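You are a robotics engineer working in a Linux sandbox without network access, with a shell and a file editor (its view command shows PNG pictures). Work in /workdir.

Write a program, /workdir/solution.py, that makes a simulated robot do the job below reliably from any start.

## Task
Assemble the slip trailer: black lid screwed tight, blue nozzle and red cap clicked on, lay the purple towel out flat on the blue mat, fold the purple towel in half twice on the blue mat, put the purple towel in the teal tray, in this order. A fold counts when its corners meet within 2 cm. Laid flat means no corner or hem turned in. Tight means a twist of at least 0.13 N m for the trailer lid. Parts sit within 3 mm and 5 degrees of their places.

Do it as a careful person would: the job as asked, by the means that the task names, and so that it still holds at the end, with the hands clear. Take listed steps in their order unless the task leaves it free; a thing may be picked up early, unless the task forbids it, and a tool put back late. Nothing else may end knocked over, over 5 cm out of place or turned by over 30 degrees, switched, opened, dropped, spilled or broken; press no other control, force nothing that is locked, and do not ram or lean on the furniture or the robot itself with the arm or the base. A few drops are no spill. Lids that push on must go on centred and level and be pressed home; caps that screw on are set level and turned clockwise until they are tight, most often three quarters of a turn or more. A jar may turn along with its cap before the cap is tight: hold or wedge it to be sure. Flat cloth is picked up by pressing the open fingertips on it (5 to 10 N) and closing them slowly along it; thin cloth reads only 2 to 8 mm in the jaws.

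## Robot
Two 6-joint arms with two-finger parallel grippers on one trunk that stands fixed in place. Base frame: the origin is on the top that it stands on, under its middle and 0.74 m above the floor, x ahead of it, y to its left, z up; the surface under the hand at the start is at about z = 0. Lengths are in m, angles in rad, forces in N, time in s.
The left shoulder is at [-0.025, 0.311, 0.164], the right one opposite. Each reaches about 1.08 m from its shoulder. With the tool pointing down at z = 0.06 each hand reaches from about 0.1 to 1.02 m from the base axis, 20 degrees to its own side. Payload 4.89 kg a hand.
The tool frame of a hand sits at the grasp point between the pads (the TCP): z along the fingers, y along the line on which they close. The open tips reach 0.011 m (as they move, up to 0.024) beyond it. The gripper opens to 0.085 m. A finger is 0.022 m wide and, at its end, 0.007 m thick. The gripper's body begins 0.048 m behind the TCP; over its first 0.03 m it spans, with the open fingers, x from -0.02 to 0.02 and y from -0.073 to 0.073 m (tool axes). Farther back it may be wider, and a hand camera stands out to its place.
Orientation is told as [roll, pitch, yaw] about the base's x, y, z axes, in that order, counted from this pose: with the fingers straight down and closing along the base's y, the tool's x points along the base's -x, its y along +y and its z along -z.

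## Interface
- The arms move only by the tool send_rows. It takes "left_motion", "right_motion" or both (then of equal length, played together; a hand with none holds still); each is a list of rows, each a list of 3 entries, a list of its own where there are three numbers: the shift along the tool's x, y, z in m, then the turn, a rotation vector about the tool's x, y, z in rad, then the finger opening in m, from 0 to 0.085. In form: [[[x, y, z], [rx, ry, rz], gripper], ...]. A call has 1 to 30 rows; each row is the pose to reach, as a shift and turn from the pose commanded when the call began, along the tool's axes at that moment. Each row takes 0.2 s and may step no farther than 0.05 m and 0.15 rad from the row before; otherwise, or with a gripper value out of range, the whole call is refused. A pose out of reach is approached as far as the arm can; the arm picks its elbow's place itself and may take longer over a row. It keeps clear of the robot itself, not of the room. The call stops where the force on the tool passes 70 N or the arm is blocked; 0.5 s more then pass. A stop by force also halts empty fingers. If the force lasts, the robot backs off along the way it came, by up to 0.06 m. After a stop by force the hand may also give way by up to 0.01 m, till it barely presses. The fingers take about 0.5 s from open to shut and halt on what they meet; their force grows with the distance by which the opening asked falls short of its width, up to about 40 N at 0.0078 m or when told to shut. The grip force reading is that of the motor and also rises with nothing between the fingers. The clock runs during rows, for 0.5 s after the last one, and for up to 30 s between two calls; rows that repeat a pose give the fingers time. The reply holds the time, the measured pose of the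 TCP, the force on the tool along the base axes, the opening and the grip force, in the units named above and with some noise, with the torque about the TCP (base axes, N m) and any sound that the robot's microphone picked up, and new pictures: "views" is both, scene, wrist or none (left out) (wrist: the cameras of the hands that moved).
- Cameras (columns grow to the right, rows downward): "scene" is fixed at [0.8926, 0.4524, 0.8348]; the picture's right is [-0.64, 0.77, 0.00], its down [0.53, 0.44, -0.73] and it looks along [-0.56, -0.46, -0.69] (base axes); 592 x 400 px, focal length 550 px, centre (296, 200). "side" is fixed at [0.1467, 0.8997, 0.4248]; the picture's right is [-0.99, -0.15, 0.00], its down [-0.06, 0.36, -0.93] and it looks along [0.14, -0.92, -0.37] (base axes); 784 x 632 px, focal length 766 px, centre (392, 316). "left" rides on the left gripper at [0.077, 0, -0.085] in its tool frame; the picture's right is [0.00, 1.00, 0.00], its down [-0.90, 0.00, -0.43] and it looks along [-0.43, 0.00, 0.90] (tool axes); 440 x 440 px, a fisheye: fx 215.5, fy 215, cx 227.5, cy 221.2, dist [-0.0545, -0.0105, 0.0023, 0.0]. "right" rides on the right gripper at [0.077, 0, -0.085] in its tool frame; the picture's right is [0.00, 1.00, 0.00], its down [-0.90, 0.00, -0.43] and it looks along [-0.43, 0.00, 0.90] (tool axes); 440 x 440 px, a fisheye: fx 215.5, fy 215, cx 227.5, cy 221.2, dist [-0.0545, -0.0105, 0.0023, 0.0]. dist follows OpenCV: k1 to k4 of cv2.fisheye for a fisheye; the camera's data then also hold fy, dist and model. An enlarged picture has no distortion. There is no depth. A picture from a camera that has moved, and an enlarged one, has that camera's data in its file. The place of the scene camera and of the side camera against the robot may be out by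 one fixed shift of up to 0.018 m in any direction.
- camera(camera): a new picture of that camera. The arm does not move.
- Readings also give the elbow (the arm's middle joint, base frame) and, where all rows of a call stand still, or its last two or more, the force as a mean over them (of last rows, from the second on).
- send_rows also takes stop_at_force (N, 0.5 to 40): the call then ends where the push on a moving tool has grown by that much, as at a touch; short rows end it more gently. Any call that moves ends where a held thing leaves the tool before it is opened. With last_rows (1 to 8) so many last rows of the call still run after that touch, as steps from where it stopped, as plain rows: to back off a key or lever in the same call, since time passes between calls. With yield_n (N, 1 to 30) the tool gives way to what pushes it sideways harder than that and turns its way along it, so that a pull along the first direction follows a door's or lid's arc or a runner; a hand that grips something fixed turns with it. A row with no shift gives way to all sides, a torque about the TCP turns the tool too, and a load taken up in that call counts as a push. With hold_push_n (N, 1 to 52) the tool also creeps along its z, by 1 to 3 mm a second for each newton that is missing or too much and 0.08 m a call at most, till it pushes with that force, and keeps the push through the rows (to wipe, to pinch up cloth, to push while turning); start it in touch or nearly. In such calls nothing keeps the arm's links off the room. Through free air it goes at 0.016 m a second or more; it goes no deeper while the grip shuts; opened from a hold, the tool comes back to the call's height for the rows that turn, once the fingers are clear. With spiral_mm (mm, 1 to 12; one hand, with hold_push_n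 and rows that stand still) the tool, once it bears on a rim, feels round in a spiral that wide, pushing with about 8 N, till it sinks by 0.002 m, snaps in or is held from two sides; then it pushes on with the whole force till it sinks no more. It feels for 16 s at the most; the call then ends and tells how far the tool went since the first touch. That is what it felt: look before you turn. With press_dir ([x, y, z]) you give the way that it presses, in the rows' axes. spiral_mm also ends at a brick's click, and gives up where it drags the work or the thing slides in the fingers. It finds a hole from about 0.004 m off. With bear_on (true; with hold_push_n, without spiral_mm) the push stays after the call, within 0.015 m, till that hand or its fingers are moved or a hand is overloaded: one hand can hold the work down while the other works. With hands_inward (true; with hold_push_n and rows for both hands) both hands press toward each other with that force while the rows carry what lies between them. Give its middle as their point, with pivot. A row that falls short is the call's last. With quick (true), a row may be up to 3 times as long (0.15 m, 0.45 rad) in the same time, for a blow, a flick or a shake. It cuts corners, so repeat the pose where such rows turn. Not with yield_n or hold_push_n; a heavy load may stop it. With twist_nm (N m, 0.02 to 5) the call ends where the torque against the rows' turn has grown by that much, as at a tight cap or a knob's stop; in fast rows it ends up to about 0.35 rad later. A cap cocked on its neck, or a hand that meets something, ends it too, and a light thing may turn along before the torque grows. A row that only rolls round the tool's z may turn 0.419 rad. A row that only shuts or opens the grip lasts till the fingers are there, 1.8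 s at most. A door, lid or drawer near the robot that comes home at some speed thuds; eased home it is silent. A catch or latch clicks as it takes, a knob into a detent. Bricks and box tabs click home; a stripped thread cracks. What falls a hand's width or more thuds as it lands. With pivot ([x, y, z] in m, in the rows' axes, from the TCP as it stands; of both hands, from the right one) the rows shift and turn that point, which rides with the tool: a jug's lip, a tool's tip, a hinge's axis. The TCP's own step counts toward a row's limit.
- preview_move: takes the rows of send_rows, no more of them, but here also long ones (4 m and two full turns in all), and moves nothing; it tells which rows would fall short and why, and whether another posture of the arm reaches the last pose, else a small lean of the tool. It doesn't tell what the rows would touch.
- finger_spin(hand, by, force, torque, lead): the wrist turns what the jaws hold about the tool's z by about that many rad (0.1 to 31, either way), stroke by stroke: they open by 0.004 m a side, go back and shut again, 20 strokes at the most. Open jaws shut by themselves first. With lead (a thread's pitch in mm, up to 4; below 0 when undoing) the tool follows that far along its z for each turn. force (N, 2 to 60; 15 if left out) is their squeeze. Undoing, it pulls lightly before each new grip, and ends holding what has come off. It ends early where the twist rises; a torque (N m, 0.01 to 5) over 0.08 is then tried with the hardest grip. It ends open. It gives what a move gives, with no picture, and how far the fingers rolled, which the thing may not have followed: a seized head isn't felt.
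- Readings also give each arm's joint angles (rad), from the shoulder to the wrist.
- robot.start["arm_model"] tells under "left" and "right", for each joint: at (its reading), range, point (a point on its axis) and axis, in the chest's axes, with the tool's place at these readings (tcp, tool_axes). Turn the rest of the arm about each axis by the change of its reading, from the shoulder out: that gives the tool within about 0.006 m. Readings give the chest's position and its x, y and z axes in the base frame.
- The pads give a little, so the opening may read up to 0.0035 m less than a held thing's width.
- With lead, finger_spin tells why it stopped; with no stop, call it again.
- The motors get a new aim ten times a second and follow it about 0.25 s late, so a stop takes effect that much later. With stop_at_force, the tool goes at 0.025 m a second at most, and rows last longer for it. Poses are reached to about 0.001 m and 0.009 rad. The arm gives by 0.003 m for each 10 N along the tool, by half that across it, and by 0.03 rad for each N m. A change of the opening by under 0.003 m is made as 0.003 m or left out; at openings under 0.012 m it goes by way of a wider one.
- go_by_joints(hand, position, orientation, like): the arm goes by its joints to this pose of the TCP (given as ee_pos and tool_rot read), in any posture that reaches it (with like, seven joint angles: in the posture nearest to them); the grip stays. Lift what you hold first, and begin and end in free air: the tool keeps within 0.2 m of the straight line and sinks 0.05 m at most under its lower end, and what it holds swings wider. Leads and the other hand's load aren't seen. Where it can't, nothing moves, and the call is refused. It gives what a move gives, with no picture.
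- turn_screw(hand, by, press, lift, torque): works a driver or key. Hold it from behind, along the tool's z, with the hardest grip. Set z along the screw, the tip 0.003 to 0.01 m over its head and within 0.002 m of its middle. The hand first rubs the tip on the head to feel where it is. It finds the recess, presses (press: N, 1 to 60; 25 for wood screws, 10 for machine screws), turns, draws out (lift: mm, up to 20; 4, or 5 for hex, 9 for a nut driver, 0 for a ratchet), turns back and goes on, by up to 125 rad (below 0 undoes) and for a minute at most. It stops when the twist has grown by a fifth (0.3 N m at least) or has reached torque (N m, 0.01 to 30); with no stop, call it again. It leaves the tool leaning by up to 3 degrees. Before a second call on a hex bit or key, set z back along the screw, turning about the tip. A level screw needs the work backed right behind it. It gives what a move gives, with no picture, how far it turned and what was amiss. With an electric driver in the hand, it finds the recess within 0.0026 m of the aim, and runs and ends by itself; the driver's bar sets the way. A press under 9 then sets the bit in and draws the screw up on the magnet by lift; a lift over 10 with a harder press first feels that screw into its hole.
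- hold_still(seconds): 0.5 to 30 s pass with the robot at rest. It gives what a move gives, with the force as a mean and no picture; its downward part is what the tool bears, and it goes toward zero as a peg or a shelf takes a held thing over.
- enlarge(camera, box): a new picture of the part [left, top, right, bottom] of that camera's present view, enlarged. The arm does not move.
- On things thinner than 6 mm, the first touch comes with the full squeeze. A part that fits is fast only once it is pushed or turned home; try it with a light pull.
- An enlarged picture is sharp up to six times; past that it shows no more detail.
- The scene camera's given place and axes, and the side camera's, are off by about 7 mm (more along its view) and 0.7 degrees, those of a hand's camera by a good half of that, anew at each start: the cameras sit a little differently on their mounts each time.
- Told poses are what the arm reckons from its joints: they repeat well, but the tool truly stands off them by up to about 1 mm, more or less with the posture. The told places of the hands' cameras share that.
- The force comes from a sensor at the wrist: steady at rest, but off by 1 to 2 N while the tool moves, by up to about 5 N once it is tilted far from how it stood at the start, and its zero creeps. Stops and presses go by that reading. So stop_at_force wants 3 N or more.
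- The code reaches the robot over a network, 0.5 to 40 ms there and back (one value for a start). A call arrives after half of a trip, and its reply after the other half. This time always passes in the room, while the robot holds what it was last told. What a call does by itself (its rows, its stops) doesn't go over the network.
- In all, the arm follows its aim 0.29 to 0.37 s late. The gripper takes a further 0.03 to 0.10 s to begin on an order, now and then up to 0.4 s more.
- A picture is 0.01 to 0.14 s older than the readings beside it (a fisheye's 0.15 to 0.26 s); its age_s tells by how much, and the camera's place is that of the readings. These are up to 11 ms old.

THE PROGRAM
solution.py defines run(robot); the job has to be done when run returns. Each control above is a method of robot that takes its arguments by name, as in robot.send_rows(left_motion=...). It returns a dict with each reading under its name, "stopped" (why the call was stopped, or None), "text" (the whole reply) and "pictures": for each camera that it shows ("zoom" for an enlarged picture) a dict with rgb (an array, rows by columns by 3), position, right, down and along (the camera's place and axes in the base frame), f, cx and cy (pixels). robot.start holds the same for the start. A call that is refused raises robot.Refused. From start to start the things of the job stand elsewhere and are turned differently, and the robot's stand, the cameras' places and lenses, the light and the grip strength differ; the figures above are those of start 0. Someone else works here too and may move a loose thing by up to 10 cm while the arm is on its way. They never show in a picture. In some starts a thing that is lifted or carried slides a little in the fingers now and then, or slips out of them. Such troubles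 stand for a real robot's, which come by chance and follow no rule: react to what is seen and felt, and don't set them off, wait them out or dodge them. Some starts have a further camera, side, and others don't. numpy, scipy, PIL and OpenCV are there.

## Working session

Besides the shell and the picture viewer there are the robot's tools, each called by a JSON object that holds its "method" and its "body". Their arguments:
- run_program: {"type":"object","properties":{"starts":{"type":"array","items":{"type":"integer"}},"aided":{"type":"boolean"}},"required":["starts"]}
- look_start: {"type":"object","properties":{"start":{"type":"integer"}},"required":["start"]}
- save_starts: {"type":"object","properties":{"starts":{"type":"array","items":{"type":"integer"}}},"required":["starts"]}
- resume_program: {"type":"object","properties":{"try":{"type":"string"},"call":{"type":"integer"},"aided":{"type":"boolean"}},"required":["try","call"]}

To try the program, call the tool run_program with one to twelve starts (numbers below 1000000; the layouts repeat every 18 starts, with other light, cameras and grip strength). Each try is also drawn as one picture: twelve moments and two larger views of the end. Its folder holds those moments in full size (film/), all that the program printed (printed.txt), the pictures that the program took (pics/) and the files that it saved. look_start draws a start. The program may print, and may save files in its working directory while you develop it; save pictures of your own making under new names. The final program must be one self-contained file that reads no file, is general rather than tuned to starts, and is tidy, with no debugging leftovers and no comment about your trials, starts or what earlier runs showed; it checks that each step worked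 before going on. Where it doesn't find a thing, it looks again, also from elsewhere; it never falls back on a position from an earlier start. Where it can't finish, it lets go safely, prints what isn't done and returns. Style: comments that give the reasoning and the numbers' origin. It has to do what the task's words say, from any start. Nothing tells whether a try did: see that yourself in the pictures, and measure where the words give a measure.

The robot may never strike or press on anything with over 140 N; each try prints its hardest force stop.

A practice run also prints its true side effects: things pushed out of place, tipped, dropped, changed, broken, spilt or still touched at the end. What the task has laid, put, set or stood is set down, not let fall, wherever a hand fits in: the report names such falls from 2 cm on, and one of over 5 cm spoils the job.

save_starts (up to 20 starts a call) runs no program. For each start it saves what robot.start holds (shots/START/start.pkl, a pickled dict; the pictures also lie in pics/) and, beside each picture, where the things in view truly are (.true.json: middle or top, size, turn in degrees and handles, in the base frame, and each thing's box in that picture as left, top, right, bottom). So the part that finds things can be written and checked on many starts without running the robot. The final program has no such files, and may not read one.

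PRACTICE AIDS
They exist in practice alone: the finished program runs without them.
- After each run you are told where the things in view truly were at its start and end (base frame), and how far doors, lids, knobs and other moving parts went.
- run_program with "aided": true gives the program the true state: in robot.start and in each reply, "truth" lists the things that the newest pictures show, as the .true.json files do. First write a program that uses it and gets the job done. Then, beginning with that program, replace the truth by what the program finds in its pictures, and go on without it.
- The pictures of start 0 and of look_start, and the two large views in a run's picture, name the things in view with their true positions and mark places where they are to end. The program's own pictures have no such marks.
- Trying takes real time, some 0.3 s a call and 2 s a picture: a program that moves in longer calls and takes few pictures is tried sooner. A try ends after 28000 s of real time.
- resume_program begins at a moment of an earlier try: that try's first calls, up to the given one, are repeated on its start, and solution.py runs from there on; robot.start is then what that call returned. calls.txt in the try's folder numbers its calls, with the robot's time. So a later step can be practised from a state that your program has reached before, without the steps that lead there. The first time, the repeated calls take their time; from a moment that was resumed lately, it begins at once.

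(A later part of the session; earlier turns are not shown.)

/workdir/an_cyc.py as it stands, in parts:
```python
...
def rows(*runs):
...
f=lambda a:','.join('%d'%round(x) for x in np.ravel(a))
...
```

```bash
cd /workdir && cat fin/g_trailer.py exp/f3.py
```

```text
# ---------------------------------------------------------------------------------------------
# Assembling the slip trailer
# ---------------------------------------------------------------------------------------------

# Heights of each part's open end over the table: level with the top of what it goes onto, and home.
MEETS = {LID: 0.084, NOZZLE: 0.095, CAP: 0.120}
HOME = {LID: 0.070, NOZZLE: 0.086, CAP: 0.104}
ON_THREAD = 0.075  # the lid when it rests on the thread, 10.4 rad from tight at a pitch of 3 mm
STROKE = 5.7  # of the wrist, within its range
HELD_STROKE = 1.1  # beside the left hand, where the two stay 10 mm apart
HOLD_LEAN = 0.9  # of the left hand: its body is then under the right one's, its camera off the table
TIGHT = 0.2  # N m: the 0.13 asked for, and a margin for the reading's noise
LID_PUSH, SNAP_PUSH = 12, 17  # N. A weak grip of 24 N lets a part slide from about 18 N on.


class Assembly(Handler):
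    def __init__(self, table):
        super().__init__(table)
        self.lid_on = False
        self.tried = None  # the part last pushed on, which a failed try may have left there

    # -- the bottle --

    def find_bottle(self):
        """The bottle's axis to a few tenths of a millimetre, from straight above its dark mouth or
        its lid: seen from there, an error in height makes none in place."""
        table = self.table
        shape, floor = (LID, HOME[LID]) if self.lid_on else (MOUTH, 0.0)
        for point in table.places(BOTTLE):
            for _ in range(4):
                table.look_down(point, table.trailer_top + 0.055)
                view = self.eyes.close(RIGHT, point + 0.08 * UP, 0.04)
                fits = [fit_outline(view, pixels, lambda x, y: shape.standing(x, y, floor), box[:2], (0.001,) * 2)
                        for pixels, box in outlines(view, shape, table.mat, 0.08)]
                part, miss = min(fits, key=lambda fit: fit[1], default=(None, 1))
                say('bottle', part and part.base, miss, 'nadir', view.position)
                seen = [flat(part.base)] if miss < 0.0012 else table.sightings(self.eyes.wide(RIGHT), BOTTLE)
                if not seen:
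                    break
                last, point = point, min(seen, key=lambda place: norm(place - point))
                table.parts[BOTTLE] = BOTTLE.standing(*point[:2])
                if miss < 0.0012 and norm(point - last) < 0.006:
                    return point
        raise Trouble("the bottle is nowhere to be seen")

    def workable(self, point, margin=0.004):
        """Whether the upright hand can turn all round over a bottle at this point."""
        obstacles = self.table.obstacles(BOTTLE)
        return all(self.table.room(upright_at(RIGHT, point + 0.093 * UP, roll), 0.05, obstacles) > margin
                   for roll in np.linspace(-STROKE / 2, STROKE / 2, 20))

    def shift_bottle(self, suits):
        """Move the bottle to the nearest place that suits. It skims the table, so that it would
        stay on its foot if it slipped."""
        table, arms = self.table, self.arms
        start = self.find_bottle()
        self.pick_anyhow(table.parts[BOTTLE])
        grip, obstacles = arms.pose(RIGHT), table.obstacles()
        for distance, yaw in itertools.product(np.arange(0.0, 0.3, 0.01), YAWS):
            way = np.linspace(0, distance, 8)[:, None] * toward(yaw)
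            beside = norm((start + way)[:, None, :2] - obstacles[:, :2]) - obstacles[:, 2] - BOTTLE.radius
            if (beside.min() > min(0.008, beside[0].min() - 1e-6) and suits(start + way[-1])
                    and all(table.room(Pose(grip.p + step, grip.R), 0.05, obstacles) > 0 for step in way)):
                table.parts[BOTTLE] = BOTTLE.standing(*(start + way[-1])[:2])
                arms.shift([RIGHT], 0.006 * UP)
                arms.shift([RIGHT], way[-1], seconds=1 + 10 * distance)
                arms.touch(RIGHT, 0.012, step=0.002)
                self.let_go()
                return self.withdraw()
        raise Trouble("there is no free place for the bottle")

    # -- putting the parts on --

    def bring_over(self, shape):
        """Take the part and hold it 10 mm above its place."""
        arms = self.arms
        self.take_upright(shape)
        axis = self.find_bottle()
        if not self.workable(axis):
            raise Trouble("the bottle stands where the hand has no room")
        roll = np.clip(arm_joints(RIGHT, arms.pose(RIGHT))[5], -2.4, 2.4)
        R = upright_at(RIGHT, axis + 0.1 * UP, -STROKE / 2 if shape is LID else roll).R
        hover = Pose(axis + INJECT.get(shape.name, 0 * X) + (MEETS[shape] + 0.01) * UP - R @ self.in_hand(), R)
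        arms.travel(RIGHT, hover, height=arms.pose(RIGHT).p[2])
        arms.settle(RIGHT, hover, 0.0003)

    def in_hand(self):
        """The held part's open end in the tool frame. The pads centre it along their own line."""
        part, grip = self.held
        return grip.R.T @ (part.base - grip.p) * vec(1, 0, 1)

    def height(self):
        """Of the held part's open end, unless it has slid in the fingers."""
        pose = self.arms.pose(RIGHT)
        return (pose.p + pose.R @ self.in_hand())[2]

    def sink_to(self, height, force):
        return self.arms.touch(RIGHT, self.height() - height, force, step=0.002 if force < 10 else 0.001)

    def feel_round(self):
        """Let a part that bears on a rim find its way in; tell how far it sank."""
        before = self.height()
        self.arms.send({RIGHT: [(self.arms.pose(RIGHT), 0)] * 2}, hold_push_n=8, spiral_mm=5)
        self.unload()
        return before - self.height()

    def roll_to(self, angle, **options):
        return self.arms.roll(RIGHT, angle - arm_joints(RIGHT, self.arms.pose(RIGHT))[5], **options)

    def start_lid(self):
        """Set the lid on the neck. Where it goes straight on, give it the first stroke too."""
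        self.bring_over(LID)
        if not self.sink_to(ON_THREAD - 0.006, 4):
            raise Trouble("the lid did not meet the bottle's neck")
        say('LID touch', self.height())
        if self.height() > (MEETS[LID] + ON_THREAD) / 2 and self.feel_round() > 0.005:
            # It is on the neck, but may sit off the tool's axis. Turning would drag the bottle.
            self.lid_on = True
            self.let_go()
            return self.withdraw()
        before = self.height()
        stopped = self.roll_to(STROKE / 2, step=0.25, hold_push_n=LID_PUSH, twist_nm=TIGHT)
        say('LID sank', before - self.height(), stopped)
        # On the thread a stroke draws it down by 2.7 mm; on the rim, or cocked, it stays up.
        if stopped or before - self.height() < 0.0014:
            self.roll_to(-STROKE / 2, step=0.25, hold_push_n=5)
            self.unload()
            raise Trouble("the lid did not take the thread")
        self.lid_on = True

    def new_grip(self, roll):
        """Open, turn the wrist to this angle, and take hold of the lid again."""
        held = self.held
        self.let_go()
        self.roll_to(roll)
        self.close(LID, self.arms.opening[RIGHT] - 0.006)
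        self.held = held

    def bottle_grips(self, lid_grip):
        """Poses in which the left hand can hold the bottle's body, each with the angle of the right
        wrist at which the two hands stand side by side, their cameras out of the way."""
        table, axis, options = self.table, flat(lid_grip), []
        obstacles = table.obstacles(BOTTLE)
        for aside in np.arange(-1.4, 1.41, 0.1):
            side = heading(SHOULDER * MIRROR[LEFT] - axis) + aside
            R = leaning(toward(side), HOLD_LEAN) @ down(side + math.pi)
            grip = backed(Pose(axis + 0.04 * UP, R), 0.008)
            room = min(table.room(backed(grip, by), OPEN, obstacles, LEFT) for by in (0, 0.05, 0.12))
            roll = arm_joints(RIGHT, Pose(lid_grip, down(side)))[5]
            if room > 0.003 and abs(roll) + HELD_STROKE / 2 < ROLL_RANGE:
                options.append((abs(aside) - 50 * min(room, 0.02), (grip, roll)))
        return best_first(options)

    def tighten(self):
        """On the table the bottle turns along from about 0.05 N m on, so the left hand holds it."""
        arms = self.arms
        options = self.bottle_grips(arms.pose(RIGHT).p)
        for grip, roll in options[:6]:
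            self.new_grip(roll - HELD_STROKE / 2)
            if arms.reaches(LEFT, backed(grip, 0.12)):
                break
        else:
            raise Trouble("the left hand cannot get at the bottle")
        arms.travel(LEFT, backed(grip, 0.12), OPEN)
        try:
            arms.move({LEFT: grip}, seconds=2.0)
            arms.settle(LEFT, grip, 0.001)
            arms.grip([LEFT], 0.07, 0.062, 0.056, 0.052, 0.048, 0.045, 0.045)
            if arms.gap(LEFT) < 0.048:
                raise Trouble("the left hand missed the bottle")
            for _ in range(12):  # enough for the whole thread, had the bottle turned along
                stopped = self.roll_to(roll + HELD_STROKE / 2, step=0.05, twist_nm=TIGHT)
                say('LID twist', arms.reply["right_torque"], arms.reply["left_torque"], stopped)
                if stopped and "torque" in stopped:
                    return self.let_go()
                self.new_grip(roll - HELD_STROKE / 2)
            raise Trouble("the lid did not come tight")
        finally:
            arms.grip([LEFT], 0.056, 0.07, OPEN, OPEN)
            arms.move({LEFT: backed(arms.pose(LEFT), 0.12)}, seconds=1.5)
            arms.travel(LEFT, PARKED[LEFT])

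    def screw_lid(self):
        if not self.lid_on:
            self.start_lid()
        self.table.trailer_top = ON_THREAD + LID.length
        if not self.held:
            lid = LID.standing(*self.find_bottle()[:2], ON_THREAD)
            self.pick(lid, [upright_at(RIGHT, upright_grip(lid, 0).p, -STROKE / 2)])
            self.roll_to(STROKE / 2, step=0.25, hold_push_n=LID_PUSH, twist_nm=TIGHT)
        self.new_grip(-STROKE / 2)
        self.roll_to(STROKE / 2, step=0.25, hold_push_n=LID_PUSH, twist_nm=TIGHT)
        say('LID down', self.height())
        self.tighten()

    def sits(self, shape, axis):
        """Whether the right camera, as it stands, shows the part on the trailer."""
        part = shape.standing(*axis[:2], HOME[shape])
        view = self.eyes.close(RIGHT, part.centre, 0.035)
        rings = part.rings()[:2]
        inside = (rings + rings.mean(axis=(0, 1))) / 2
        share = sample(shape.colour(view, self.table.mat), view.project(inside)).mean()
        say('sits', shape.name, share)
        return share > 0.4

    def push_on(self, shape):
        """Push the held part on. It snaps home at about 12 N."""
        arms = self.arms
        snaps = arms.snaps
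        for _ in range(3):
            if not self.sink_to(HOME[shape] - 0.004, 4):
                raise Trouble(f"the {shape.name} did not meet the trailer")
            say('PRESS touch', self.height())
            self.sink_to(HOME[shape] - 0.004 - SNAP_PUSH * COMPLIANCE, SNAP_PUSH)
            say('PRESS end', self.height(), arms.snaps - snaps)
            if arms.snaps > snaps or self.height() < MEETS[shape] - 0.006:
                break
            self.feel_round()
        else:
            raise Trouble(f"the {shape.name} does not find its seat")
        self.let_go()
        return arms.snaps > snaps

    def press_on(self, shape, axis):
        """A weak grip lets the part slide before it snaps; a fingertip on its top cannot slide."""
        arms = self.arms
        snaps = arms.snaps
        top = upright_at(RIGHT, axis + (HOME[shape] + shape.length + fingertip(0)) * UP, 0.0)
        hover = self.table.go([Pose(top.p + 0.025 * UP + 0.0035 * top.R[:, 1], top.R)], 0.0)
        arms.settle(RIGHT, hover)
        arms.touch(RIGHT, 0.028, step=0.002)
        arms.touch(RIGHT, 0.02, force=30, step=0.001)
        self.unload()
        return arms.snaps > snaps

    def click_on(self, shape):
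        """Tell whether it was heard to snap."""
        if self.tried is shape:
            axis = self.find_bottle()
            if self.sits(shape, axis):
                return self.press_on(shape, axis)
        self.bring_over(shape)
        self.tried = shape
        return self.push_on(shape)

    def add(self, shape):
        table = self.table
        if BOTTLE in table.parts and not self.workable(table.parts[BOTTLE].base):
            self.shift_bottle(lambda place: self.workable(place, 0.012))
        if shape is LID:
            self.screw_lid()
        elif not self.click_on(shape):
            raise Trouble(f"the {shape.name} did not click")
        # Pressing pushes the bottle a few millimetres along; it now stands under the hand.
        axis = flat(self.arms.pose(RIGHT).p)
        table.parts[BOTTLE], table.trailer_top = BOTTLE.standing(*axis[:2]), HOME[shape] + shape.length
        self.withdraw()
        if shape is not LID and not self.sits(shape, axis):
            raise Trouble(f"the {shape.name} did not stay on")


INJECT={}
def tr(r,*names):
    return [(n[-6:],r.truth[n]['centre'],r.truth[n]['tilt']) for n in names if n in r.truth]
NAME={LID:'trailer lid',NOZZLE:'trailer nozzle',CAP:'nozzle cap',BOTTLE:'slip trailer bottle'}
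def run(robot):
    r=Spy(robot); a=Arms(r); e=Eyes(a); T=Table(a,e); A=Assembly(T); v=claim()
    try:
        survey(T); say('SURVEY',T.mat,T.tray,{s.name:p.centre for s,p in T.parts.items()},e.mount); say(list(a.reply))
        for shape in (LID,NOZZLE,CAP):
            r.tag=shape.name; INJECT[shape.name]=1e-3*vec(*v,0)
            for k in range(6):
                try: A.add(shape); break
                except Trouble as t:
                    print('TROUBLE',r.n,t); say('TROUBLE',t); INJECT.clear(); A.free_hand()
            print(shape.name,'t',a.reply['time'],r.n,tr(r,NAME[shape],NAME[BOTTLE]))
    except Exception: print(traceback.format_exc()[-700:])
```

```bash
cd /workdir && cat fin/f_parts.py fin/d_shapes.py
```

```text
# ---------------------------------------------------------------------------------------------
# Finding and handling the loose parts
# ---------------------------------------------------------------------------------------------

# Where an upright part is gripped: the height of the fingertips over its foot, and its width there.
# The bottle is taken at the neck, or at the lid once that is on.
GRIP = {BOTTLE: (0.074, 0.035), LID: (0.003, 0.035), NOZZLE: (0.005, 0.0166), CAP: (0.008, 0.0137)}
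PLAY = 0.016  # by which the fingers are wider than a part while they go down round it
COMPLIANCE = 0.00047  # m by which arm and pads give for each newton along the tool

# Standing a part up: it is picked with the wrist leaning toward its closed end, and put down with
# the wrist leaning 70 degrees the other way, where the gripper's body is 12 mm from the table.
# That leaves it 12 to 19 degrees from upright, and it topples only from 35 degrees on.
PICK_LEAN = {LID: -0.14, NOZZLE: -0.30, CAP: -0.14}
PICK_STATION = {LID: 0.012, NOZZLE: 0.012, CAP: 0.015}  # of the pads' middle, from the open end
STAND_LEAN = math.radians(70)

YAWS = np.radians(np.arange(0, 360, 15))


def grip_pose(point, yaw, gaps, lean=0.0, roll=0.0, lowest=0.001):
    """The pose with `point` on the tool's axis and the fingertips' lowest corner at `lowest`."""
    R = leaning(toward(yaw), lean) @ leaning(left_of(toward(yaw)), roll) @ down(yaw)
    corner = min(fingertip(gap) * R[2, 2] - 0.011 * abs(R[2, 0]) - (gap / 2 + 0.007) * abs(R[2, 1])
                 for gap in gaps)
    return Pose(point + R[:, 2] * (lowest - corner - point[2]) / R[2, 2], R)


def gaps_for(shape):
    """The opening with which to go down round a part, and the one at which it is held."""
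    return GRIP[shape][1] + PLAY, GRIP[shape][1]


def upright_grip(part, yaw, lean=0.0):
    height = part.base[2] + GRIP[part.shape][0]
    return grip_pose(flat(part.base) + (height + 0.008) * UP, yaw, gaps_for(part.shape), lean,
                     lowest=height)


def stand_up_grips(part):
    """A part on its head can be taken from any side; it takes two turns to come upright."""
    shape = part.shape
    yaws = YAWS if part.axis[2] < -0.95 else [heading(-part.axis)]
    lean = PICK_LEAN[shape] if part.axis[2] > -0.5 else -0.3
    return [grip_pose(part.base + PICK_STATION[shape] * part.axis, yaw, gaps_for(shape), lean,
                      lowest=part.floor + 0.001) for yaw in yaws]


class Handler:
    """The right hand's work with loose parts."""

    def __init__(self, table):
        self.table, self.arms, self.eyes = table, table.arms, table.eyes
        self.held = None  # (part, pose of the hand), both as they were at the pick

    # -- looking --

    def examine(self, shape, point):
        """A close look at what may be the part; None if it is not."""
        table = self.table
        for _ in range(3):
            table.look_down(point, gap=OPEN)
            table.note_things(self.eyes.wide(RIGHT))
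            part = self.fit(shape, point)
            if part:
                return self.orient_cap(part) if shape is CAP and part.upright else part
            if shape not in table.parts or norm(flat(table.parts[shape].centre - point)) < 0.015:
                return None
            point = flat(table.parts[shape].centre)  # it has been moved meanwhile
        return None

    def fit(self, shape, point):
        view = self.eyes.close(RIGHT, flat(point) + 0.01 * UP, 0.045, wait=False)
        fits = [fit_part(view, shape, pixels, box, self.table.floor_at(box.centre))[0]
                for pixels, box in outlines(view, shape, self.table.mat, 0.01)]
        part, miss = min(fits, key=lambda fit: fit[1], default=(None, 1))
        say('fit', shape.name, part and (part.centre, part.axis), miss)
        # The right shape misses by about 0.2 mm, a wrong one by 1.5 mm or more.
        return part if miss < 0.0008 else None

    def orient_cap(self, cap):
        """A standing cap has the same outline either way up, but its open end shows a dark hole."""
        view = self.eyes.close(RIGHT, cap.centre, 0.03, wait=False)
        top = Part(CAP, cap.base + CAP.length * UP, -UP)
        rim = top.rings()[0] - top.base
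        inner, outer = (np.median(sample(view.colours[2], view.project(top.base + share * rim)))
                        for share in (0.15, 0.78))
        return top if inner < 0.6 * outer else cap

    def find(self, shape):
        """The loose part, from a close look at each place where it may be."""
        for point in self.table.places(shape):
            try:
                part = self.examine(shape, point)
            except OutOfReach:
                continue
            if part:
                self.table.parts[shape] = part
                return part
        raise Trouble(f"the {shape.name} is nowhere to be seen")

    # -- picking up and putting down --

    def pick(self, part, grips, gap=None):
        """Close on the part in the first of these poses that the arm can take."""
        arms, (wide, width) = self.arms, gaps_for(part.shape)
        gap = gap or wide
        hover = self.table.go((raised(grip, 0.03) for grip in grips), gap, part.shape, deeper=0.03)
        arms.settle(RIGHT, hover, 0.001)
        if arms.touch(RIGHT, arms.pose(RIGHT).p[2] - hover.p[2] + 0.027, force=5):
            raise Trouble(f"the fingers met something on the way down to the {part.shape.name}")
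        arms.settle(RIGHT, raised(hover, -0.03))
        self.close(part.shape, gap)
        self.held = part, arms.pose(RIGHT)
        self.table.parts.pop(part.shape, None)

    def close(self, shape, gap):
        """In small steps, so that the pads do not flick a light part away."""
        width = GRIP[shape][1]
        self.arms.grip([RIGHT], *np.arange(gap - 0.004, width - 0.004, -0.0032), 0, 0)
        if not 0.7 * width < self.arms.gap(RIGHT) < width + 0.01:
            raise Trouble(f"the fingers missed the {shape.name}")

    def unload(self):
        """Take the push off before the fingers open, or the hand would lurch down."""
        for _ in range(3):
            if self.arms.load(RIGHT) < 2.5:
                return
            self.arms.shift([RIGHT], COMPLIANCE * (self.arms.load(RIGHT) - 1) * UP, seconds=0.4)

    def let_go(self):
        self.unload()
        gaps = self.arms.gap(RIGHT) + vec(0.003, 0.006, 0.01, PLAY, PLAY)
        self.arms.grip([RIGHT], *np.minimum(gaps, OPEN))
        self.held = None

    def withdraw(self):
        self.arms.move({RIGHT: raised(backed(self.arms.pose(RIGHT), 0.045), 0.005)}, seconds=1.0)

    def put_down(self, options):
        """Set the held part on the table in the first (pose, part there) that can be reached."""
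        arms, hovers = self.arms, [raised(pose, 0.025) for pose, _ in options]
        hover = self.table.go(hovers, deeper=0.02)
        there = next(there for (_, there), other in zip(options, hovers) if other is hover)
        arms.touch(RIGHT, 0.034, step=0.002)
        self.table.parts[there.shape] = there
        self.let_go()
        self.withdraw()

    def spots(self, near, obstacles):
        """Places with room all round for the upright hand, the nearest to `near` first."""
        grid = [vec(x, y, 0) for x in np.arange(0.3, 0.62, 0.04) for y in np.arange(-0.3, 0.2, 0.04)]
        free = [spot for spot in grid if norm(flat(spot - SHOULDER)) > 0.33
                and abs(self.table.mat.outside(spot)) > 0.025 and not self.table.floor_at(spot)
                and (norm(obstacles[:, :2] - spot[:2]) - obstacles[:, 2]).min() > 0.09]
        return sorted(free, key=lambda spot: norm(spot - flat(near)))

    def effort(self, grip, pose):
        """A measure of the way from one pose to another, to choose the shortest."""
        return abs(arm_joints(RIGHT, pose) - arm_joints(RIGHT, grip)).max() + 3 * norm(pose.p - grip.p)

    def roomy_grips(self, part, grips, margin, obstacles=None):
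        """Those of the grips that leave the hand this margin, the roomy and near ones first."""
        table = self.table
        obstacles = table.obstacles(part.shape) if obstacles is None else obstacles
        rooms = [table.room(grip, gaps_for(part.shape)[0], obstacles) for grip in grips]
        return best_first([(0.2 * table.joint_travel(grip) - 100 * min(room, 0.03), grip)
                           for room, grip in zip(rooms, grips) if room > margin])

    def stand_up(self, part):
        table, shape = self.table, part.shape
        obstacles, gaps = table.obstacles(shape), gaps_for(shape)
        self.pick(part, self.roomy_grips(part, stand_up_grips(part), 0.012))
        options = []
        for spot, yaw in itertools.product(self.spots(part.centre, obstacles), YAWS):
            pose = grip_pose(spot + 0.011 * UP, yaw, gaps, STAND_LEAN)
            if table.room(pose, gaps[0], obstacles) > 0.025:
                there = shape.standing(*(pose.p + pose.R[:, 2] * fingertip(gaps[1]))[:2])
                options.append((self.effort(self.held[1], pose), (pose, there)))
        self.put_down(best_first(options))

    def pick_anyhow(self, part):
        """Pick a part where the hand is cramped, in a grip that only has to carry it."""
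        shape, options = part.shape, []
        obstacles, (wide, width) = self.table.obstacles(shape), gaps_for(shape)
        leans = (0, -0.3, 0.3, -0.55, 0.55)
        if abs(part.axis[2]) > 0.95:
            standing = shape.standing(*part.base[:2], part.floor)
            grips = [(abs(lean), upright_grip(standing, yaw, lean), wide) for yaw in YAWS for lean in leans]
        else:
            # Gripped askew, a round part turns in between the pads by itself.
            grips, thick = [], shape.heights[1]
            for end, skew, lean, roll in itertools.product((0, math.pi), (0, -0.3, 0.3, -0.55, 0.55),
                                                           leans, (0, -0.15, 0.15)):
                yaw = heading(part.axis) + end + skew
                gap = width + 0.012 + thick * abs(math.sin(skew))
                point = part.base + thick / 2 * part.axis - 0.01 * lean * toward(yaw)
                grips.append((abs(lean) + 1.5 * abs(skew) + 3 * abs(roll),
                              grip_pose(point, yaw, (gap, width), lean, roll, part.floor + 0.001), gap))
        for cost, pose, gap in grips:
            room = self.table.room(pose, gap, obstacles)
            if room > 0.002:
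                cost += 0.03 * self.table.joint_travel(pose) - 50 * min(room, 0.015)
                options.append((cost, (pose, gap)))
        for grip, gap in best_first(options)[:30]:
            with contextlib.suppress(OutOfReach):
                square = unit(part.axis - (part.axis @ grip.R[:, 1]) * flat(grip.R[:, 1]))
                return self.pick(Part(shape, part.centre - square * shape.length / 2, square), [grip], gap)
        raise Trouble(f"the {shape.name} lies where the hand cannot get at it")

    def set_aside(self):
        """Put the held part down as it was taken, at a place where the hand has room."""
        table, (part, grip) = self.table, self.held
        obstacles, options = table.obstacles(), []
        foot = flat(part.centre) + part.floor * UP
        for spot, yaw in itertools.product(self.spots(self.arms.pose(RIGHT).p, obstacles)[:25], YAWS):
            spin = turn(yaw * UP)
            pose = Pose(spot + spin @ (grip.p - foot), spin @ grip.R)
            there = Part(part.shape, spot + spin @ (part.base - foot), spin @ part.axis)
            if table.room(pose, gaps_for(part.shape)[0], obstacles) > 0.02 and (
                    abs(part.axis[2]) > 0.95 or self.roomy_grips(there, stand_up_grips(there), 0.025, obstacles)):
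                options.append((self.effort(grip, pose), (pose, there)))
        self.put_down(best_first(options))

    def take_upright(self, shape):
        """Get the part into the upright hand, open end down."""
        for _ in range(6):
            part = self.find(shape)
            try:
                if part.upright:
                    return self.pick(part, self.roomy_grips(part, [upright_grip(part, yaw) for yaw in YAWS], 0.008))
                self.stand_up(part)
            except OutOfReach:
                if not self.held:
                    self.pick_anyhow(part)
                self.set_aside()
        raise Trouble(f"the {shape.name} will not stand up")

    def free_hand(self):
        """After a mishap: set down what the fingers still hold, and take them clear."""
        self.arms.wait()
        if self.held and self.arms.gap(RIGHT) > 0.005:
            if self.held[0].shape is not BOTTLE:
                return self.set_aside()
            self.arms.touch(RIGHT, 0.012, step=0.002)
        self.let_go()
        self.withdraw()


# ---------------------------------------------------------------------------------------------
# Seeing the parts of the trailer
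# ---------------------------------------------------------------------------------------------

def filled(mask, view):
    """Highlights cut stripes up to 2 mm wide out of a glossy part's colour: close them."""
    return ~cleaned(~mask, max(1, round(0.0012 * view.focal[0] / view.position[2])))


def is_nozzle(view, mat):
    """On the table any blue will do; in front of the mat it has to be a deeper one."""
    red, blue, light = view.colours
    over_mat = mat.outside(view.ground) < 0.0015 + 2 * view.position[2] / view.focal[0]
    bare = over_mat & is_mat(view)
    mat_blue = np.median(blue[bare]) if bare.sum() > 5000 else 0.28
    mask = (blue > np.where(over_mat, mat_blue + 0.14, 0.12)) & (red < -0.4 * blue) & (light > 25)
    return filled(mask & ~is_tray(view), view)


def is_cap(view, mat):
    red, blue, _ = view.colours
    return filled((red > 0.45) & (blue < 0.55 * red), view)


def is_black(view, mat):
    light = view.colours[2]
    return light < 0.4 * np.percentile(light, 70)


def is_white(view, mat):
    red, blue, light = view.colours
    table = is_table(view)
    table_blue = np.median(blue[table]) if table.any() else -0.35
    return cleaned((blue > 0.62 * table_blue) & (blue < 0.08) & (abs(red) < 0.12)
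                   & (light > 0.6 * np.percentile(light, 70)), 2)


class Shape:
    """A round part. `profile` holds (height over its open end, radius) in mm, measured in
    enlarged pictures. `droops` tell how far its axis points down in each way that it can lie."""

    def __init__(self, name, colour, profile, droops=()):
        self.name, self.colour, self.droops = name, colour, droops
        self.heights, self.radii = np.array(profile).T / 1000
        self.length, self.radius = self.heights.max(), self.radii.max()

    def standing(self, x, y, floor=0.0):
        return Part(self, vec(x, y, floor), UP)

    def lying(self, x, y, yaw, droop, floor=0.0):
        """With its middle over (x, y) and its lowest point on the floor."""
        axis = math.cos(droop) * toward(yaw) - math.sin(droop) * UP
        lowest = (self.heights * axis[2] - self.radii * norm(flat(axis))).min()
        return Part(self, vec(x, y, floor - lowest) - flat(axis) * self.length / 2, axis)


BOTTLE = Shape("bottle", is_white, [(0, 25), (2, 26), (58, 26), (72, 14), (84, 14)])
MOUTH = Shape("bottle's mouth", is_black, [(77, 10.7), (78, 10.7)])
LID = Shape("lid", is_black, [(0, 17.3), (15, 17.3), (16, 16.5), (16, 5), (23.5, 5), (25, 4)],
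            droops=(0, 0.95))
NOZZLE = Shape("nozzle", is_nozzle, [(0, 8.3), (12, 8.2), (18, 3.3), (30, 3.3), (34, 1.3)],
               droops=(0.275,))
CAP = Shape("cap", is_cap, [(0, 6.85), (18.1, 6.85), (19.4, 6.3), (19.9, 5.1)], droops=(0,))

RING = np.linspace(0, 2 * math.pi, 48, endpoint=False)
COMPASS = np.array([toward(angle)[:2] for angle in np.radians(np.arange(0, 360, 1.5))]).T


class Part(namedtuple("Part", "shape base axis")):
    """A shape in a place: the middle of its open end, and its axis from there."""

    @property
    def centre(self):
        return self.base + self.axis * self.shape.length / 2

    @property
    def upright(self):
        return self.axis[2] > 0.95

    @property
    def floor(self):
        return self.rings()[..., 2].min()

    def rings(self):
        first = unit(np.cross(self.axis, X if abs(self.axis[0]) < 0.7 else Y))
        spokes = np.outer(np.cos(RING), first) + np.outer(np.sin(RING), np.cross(self.axis, first))
        return (self.base + self.shape.heights[:, None, None] * self.axis
                + self.shape.radii[:, None, None] * spokes)

    def outside(self, view, pixels):
        """How far the pixels lie outside the part's outline in this view, in metres at the part.

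        The outline is the union of the convex hulls of neighbouring rings, and the distance from
        a convex hull is the largest lead over it in any direction."""
        extent = (view.project(self.rings()) @ COMPASS).max(axis=1)
        hulls = np.maximum(extent[:-1], extent[1:])
        lead = ((pixels @ COMPASS)[:, None, :] - hulls).max(axis=2).min(axis=1)
        return lead * ((self.centre - view.position) @ view.axes[:, 2]) / view.focal[0]


def fit_outline(view, outline, make, guess, steps):
    """The part `make(*values)` whose outline fits these pixels best, and the mean miss."""
    outline = thinned(outline, 90).astype(float)

    def misses(values):
        # The last value widens the outline: a colour limit never falls just on the edge.
        return make(*values[:-1]).outside(view, outline) - values[-1]

    values, steps = vec(*guess, 0), vec(*steps, 0.001)
    for scale in (0.003, 0.0004):
        values = least_squares(lambda v: 1000 * np.append(forgiving(misses(v), scale), 3 * v[-1]),
                               values, x_scale=steps, max_nfev=25).x
    return make(*values[:-1]), np.minimum(abs(misses(values)), 0.003).mean() + abs(values[-1]) / 3


def outlines(view, shape, mat, height):
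    """The patches of the shape's colour and about its size, as (pixels, box at `height`)."""
    found = []
    longest = 1.3 * math.hypot(shape.length - shape.heights[0], 2 * shape.radius)
    for pixels in patches(shape.colour(view, mat)):
        box = Rectangle.around(view.on_level(pixels, height))
        if 1.3 * shape.radius < box.width and box.length < longest:
            found.append((pixels, box))
    return found


def fit_part(view, shape, pixels, box, floor=0.0):
    """How the part that shows in these pixels stands or lies, and the mean miss."""
    place = (box.x, box.y)
    fits = [fit_outline(view, pixels, lambda x, y: shape.standing(x, y, floor), place, (0.001,) * 2)]
    if fits[0][1] > 0.0003 or shape is not LID:
        fits += [fit_outline(view, pixels, lambda x, y, yaw: shape.lying(x, y, yaw, droop, floor),
                             (*place, box.yaw + k * math.pi / 2), (0.001, 0.001, 0.05))
                 for k in range(4) for droop in shape.droops]
    return sorted(fits, key=lambda fit: fit[1])
```

```bash
cd /workdir && cat > /tmp/m3.py <<'E'
from an_cyc import *
Rs=rows('061','062','063','070')
def st(name,L):
    A=np.array(L); print(name,len(A),'min',A.min(0).round(1),'max',A.max(0).round(1))
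g=lambda o:[*(1e3*np.array(o['sides'])),*(1e3*np.array(o['blunt'])),1e4*o['area']]
np.set_printoptions(suppress=True,linewidth=200)
st('flat',[g(R['flat']['o']) for R in Rs if 'flat' in R and R['flat']['open']>=0.96])
for R in Rs:
    if 'flat' in R and R['flat']['open']<0.96: print('  flat bad',R['run'],R['cycle'],R['flat']['open'],np.round(g(R['flat']['o'])))
ok1=lambda R:max(np.hypot(*R['far']),np.hypot(*R['near']))<20
st('f1',[g(R['f1']['o']) for R in Rs if 'f1' in R and ok1(R)])
for R in Rs:
    if 'f1' in R and not ok1(R): print('  f1 bad',R['run'],R['cycle'],R['near'].round(),R['far'].round(),np.round(g(R['f1']['o'])))
for t in('f2','tray'):
    st(t,[g(R[t]['o']) for R in Rs if t in R and R[t+'x']<23])
    for R in Rs:
        if t in R and R[t+'x']>=23: print('  bad',t,R['run'],R['cycle'],f(R[t+'r'][:,0]),f(R[t+'r'][:,1]),round(R[t+'x']),np.round(g(R[t]['o'])))
E
PYTHONPATH=. python3 /tmp/m3.py
```

```text
flat 64 min [ 388.3  260.4  379.6  263.5    6.2    2.4    0.4    0.2 1029. ] max [ 396.2  273.3  392.   279.    15.4   10.9    6.3    8.8 1067. ]
  flat bad 062_start37 0 0.95 [ 397.  251.  377.  282.   11.    6.    2.    3. 1024.]
  flat bad 062_start49 2 0.95 [ 397.  254.  374.  282.   16.    6.    4.    7. 1027.]
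f1 54 min [185.5 267.3 190.3 272.4   0.1   2.    3.7   0.2 525. ] max [197.3 286.9 203.2 280.9   3.3  11.4  17.3   6.8 556. ]
  f1 bad 061_start0 0 [18. 28.] [15. 33.] [193. 286. 215. 279.   7.  16.   8.   5. 568.]
  f1 bad 061_start3 0 [ 2. -4.] [-1. 25.] [195. 278. 201. 277.   1.   6.   6.   6. 548.]
  f1 bad 061_start4 0 [23.  9.] [23. -1.] [193. 292. 200. 277.   2.  16.   8.   3. 553.]
  f1 bad 061_start8 0 [26. 25.] [24. 25.] [192. 291. 204. 282.   6.  21.   9.   5. 560.]
  f1 bad 061_start12 0 [12. 18.] [11. 34.] [189. 284. 214. 280.   6.  13.   8.   5. 563.]
  f1 bad 061_start12 1 [25. 14.] [26.  3.] [194. 295. 201. 280.   2.  19.   7.   3. 561.]
  f1 bad 061_start13 0 [6. 6.] [ 7. 21.] [193. 280. 197. 278.   2.   5.   6.   4. 544.]
  f1 bad 061_start16 1 [-12.  -6.] [-14.  30.] [191. 282. 203. 271.   2.   4.  17.   4. 541.]
  f1 bad 062_start38 0 [ 21. -11.] [ 19. -20.] [195. 290. 194. 279.   1.   4.  22.   2. 548.]
  f1 bad 062_start43 1 [-7.  6.] [-5. 33.] [196. 276. 199. 269.   2.   6.   9.   4. 543.]
  f1 bad 062_start45 2 [-10.  -1.] [-10.  37.] [197. 278. 204. 267.   2.   6.  10.   3. 544.]
  f1 bad 062_start49 2 [ 0. 13.] [ 0. 36.] [199. 278. 204. 272.   4.   5.   9.   3. 554.]
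f2 49 min [184.2 138.3 191.9 129.7   0.9   0.4   1.2   2.8 263. ] max [194.1 147.7 203.2 140.1   5.4   9.    9.5   9.7 276. ]
  bad f2 061_start0 0 15,7,6 34,36,7 37 [204. 136. 211. 134.   5.   8.   5.   2. 277.]
  bad f2 061_start1 1 16,72,85 -2,-217,-181 229 [274. 174. 338. 323.   8.  90.   8. 181. 254.]
  bad f2 061_start3 0 -2,17,0 26,26,26 31 [201. 149. 188. 142.   3.   7.   6.   1. 283.]
  bad f2 061_start4 0 24,1,2 -1,3,-10 24 [191. 148. 192. 132.   4.   7.   7.   5. 264.]
  bad f2 061_start8 0 24,-5,-4 25,29,4 35 [204. 153. 206. 143.   1.   8.   5.  14. 299.]
  bad f2 061_start12 0 10,10,-3 35,32,15 36 [206. 142. 200. 137.   6.   8.   4.   4. 280.]
  bad f2 061_start12 1 26,-19,1 3,4,-11 45 [191. 150. 195. 137.   4.  13.   2.  10. 272.]
  bad f2 061_start16 1 -15,1,-28 29,30,34 44 [190. 147. 201. 142.   1.   4.   8.   7. 280.]
  bad f2 061_start17 1 9,25,10 -1,-16,-9 30 [192. 147. 200. 138.   5.   1.  12.   6. 275.]
  bad f2 062_start37 0 -12,3,7 4,0,-11 24 [187. 135. 196. 138.   4.   2.   7.   6. 259.]
  bad f2 063_start50 0 12,24,9 5,5,2 25 [195. 148. 192. 140.   0.   2.   2.   5. 278.]
  bad f2 063_start55 0 8,41,9 11,5,1 41 [197. 166. 198. 137.   2.  15.  10.   2. 295.]
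  bad f2 063_start57 0 11,24,9 -5,-9,-3 26 [194. 146. 197. 138.   3.   2.   7.   7. 274.]
tray 48 min [138.1 188.8 132.7 191.1   0.6   2.5   1.    2.5 270. ] max [149.8 204.1 156.4 209.2   5.8  10.9  10.4  12.4 303. ]
  bad tray 061_start0 0 12,0,-2 35,42,12 42 [143. 209. 140. 211.   1.   7.  10.   9. 293.]
  bad tray 061_start1 1 -7,55,100 20,1,2 108 [105. 178. 123. 205.   9.  12.   1.  16. 217.]
  bad tray 061_start3 0 -12,8,-13 20,26,20 27 [145. 206. 151. 193.   1.   8.   6.   5. 293.]
  bad tray 061_start4 0 19,-8,-6 1,8,1 28 [130. 192. 153. 195.   0.   4.   7.  11. 270.]
  bad tray 061_start8 0 22,-9,-10 25,28,9 36 [143. 220. 156. 212.   9.   8.  10.   7. 316.]
  bad tray 061_start12 0 5,7,-6 34,34,14 35 [144. 212. 144. 205.   2.   8.  12.   3. 296.]
  bad tray 061_start12 1 26,-9,0 2,-3,-13 35 [134. 196. 155. 194.   8.   5.  11.   4. 277.]
  bad tray 061_start15 1 11,19,0 6,2,20 26 [149. 217. 145. 192.   1.  19.   8.  11. 289.]
  bad tray 061_start16 1 -8,4,-28 11,14,18 34 [147. 203. 148. 203.   2.   8.   5.   6. 296.]
  bad tray 062_start40 0 16,26,8 -5,-2,2 26 [146. 196. 155. 203.   2.   4.   4.   6. 298.]
  bad tray 062_start41 2 17,34,21 12,17,14 38 [146. 196. 150. 197.   4.   6.   4.   4. 288.]
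  bad tray 062_start45 1 14,24,5 1,4,4 25 [139. 192. 154. 194.   2.   3.   5.   7. 280.]
  bad tray 063_start55 0 10,44,11 7,4,-2 45 [135. 204. 171. 195.   2.   3.  20.   9. 298.]
```

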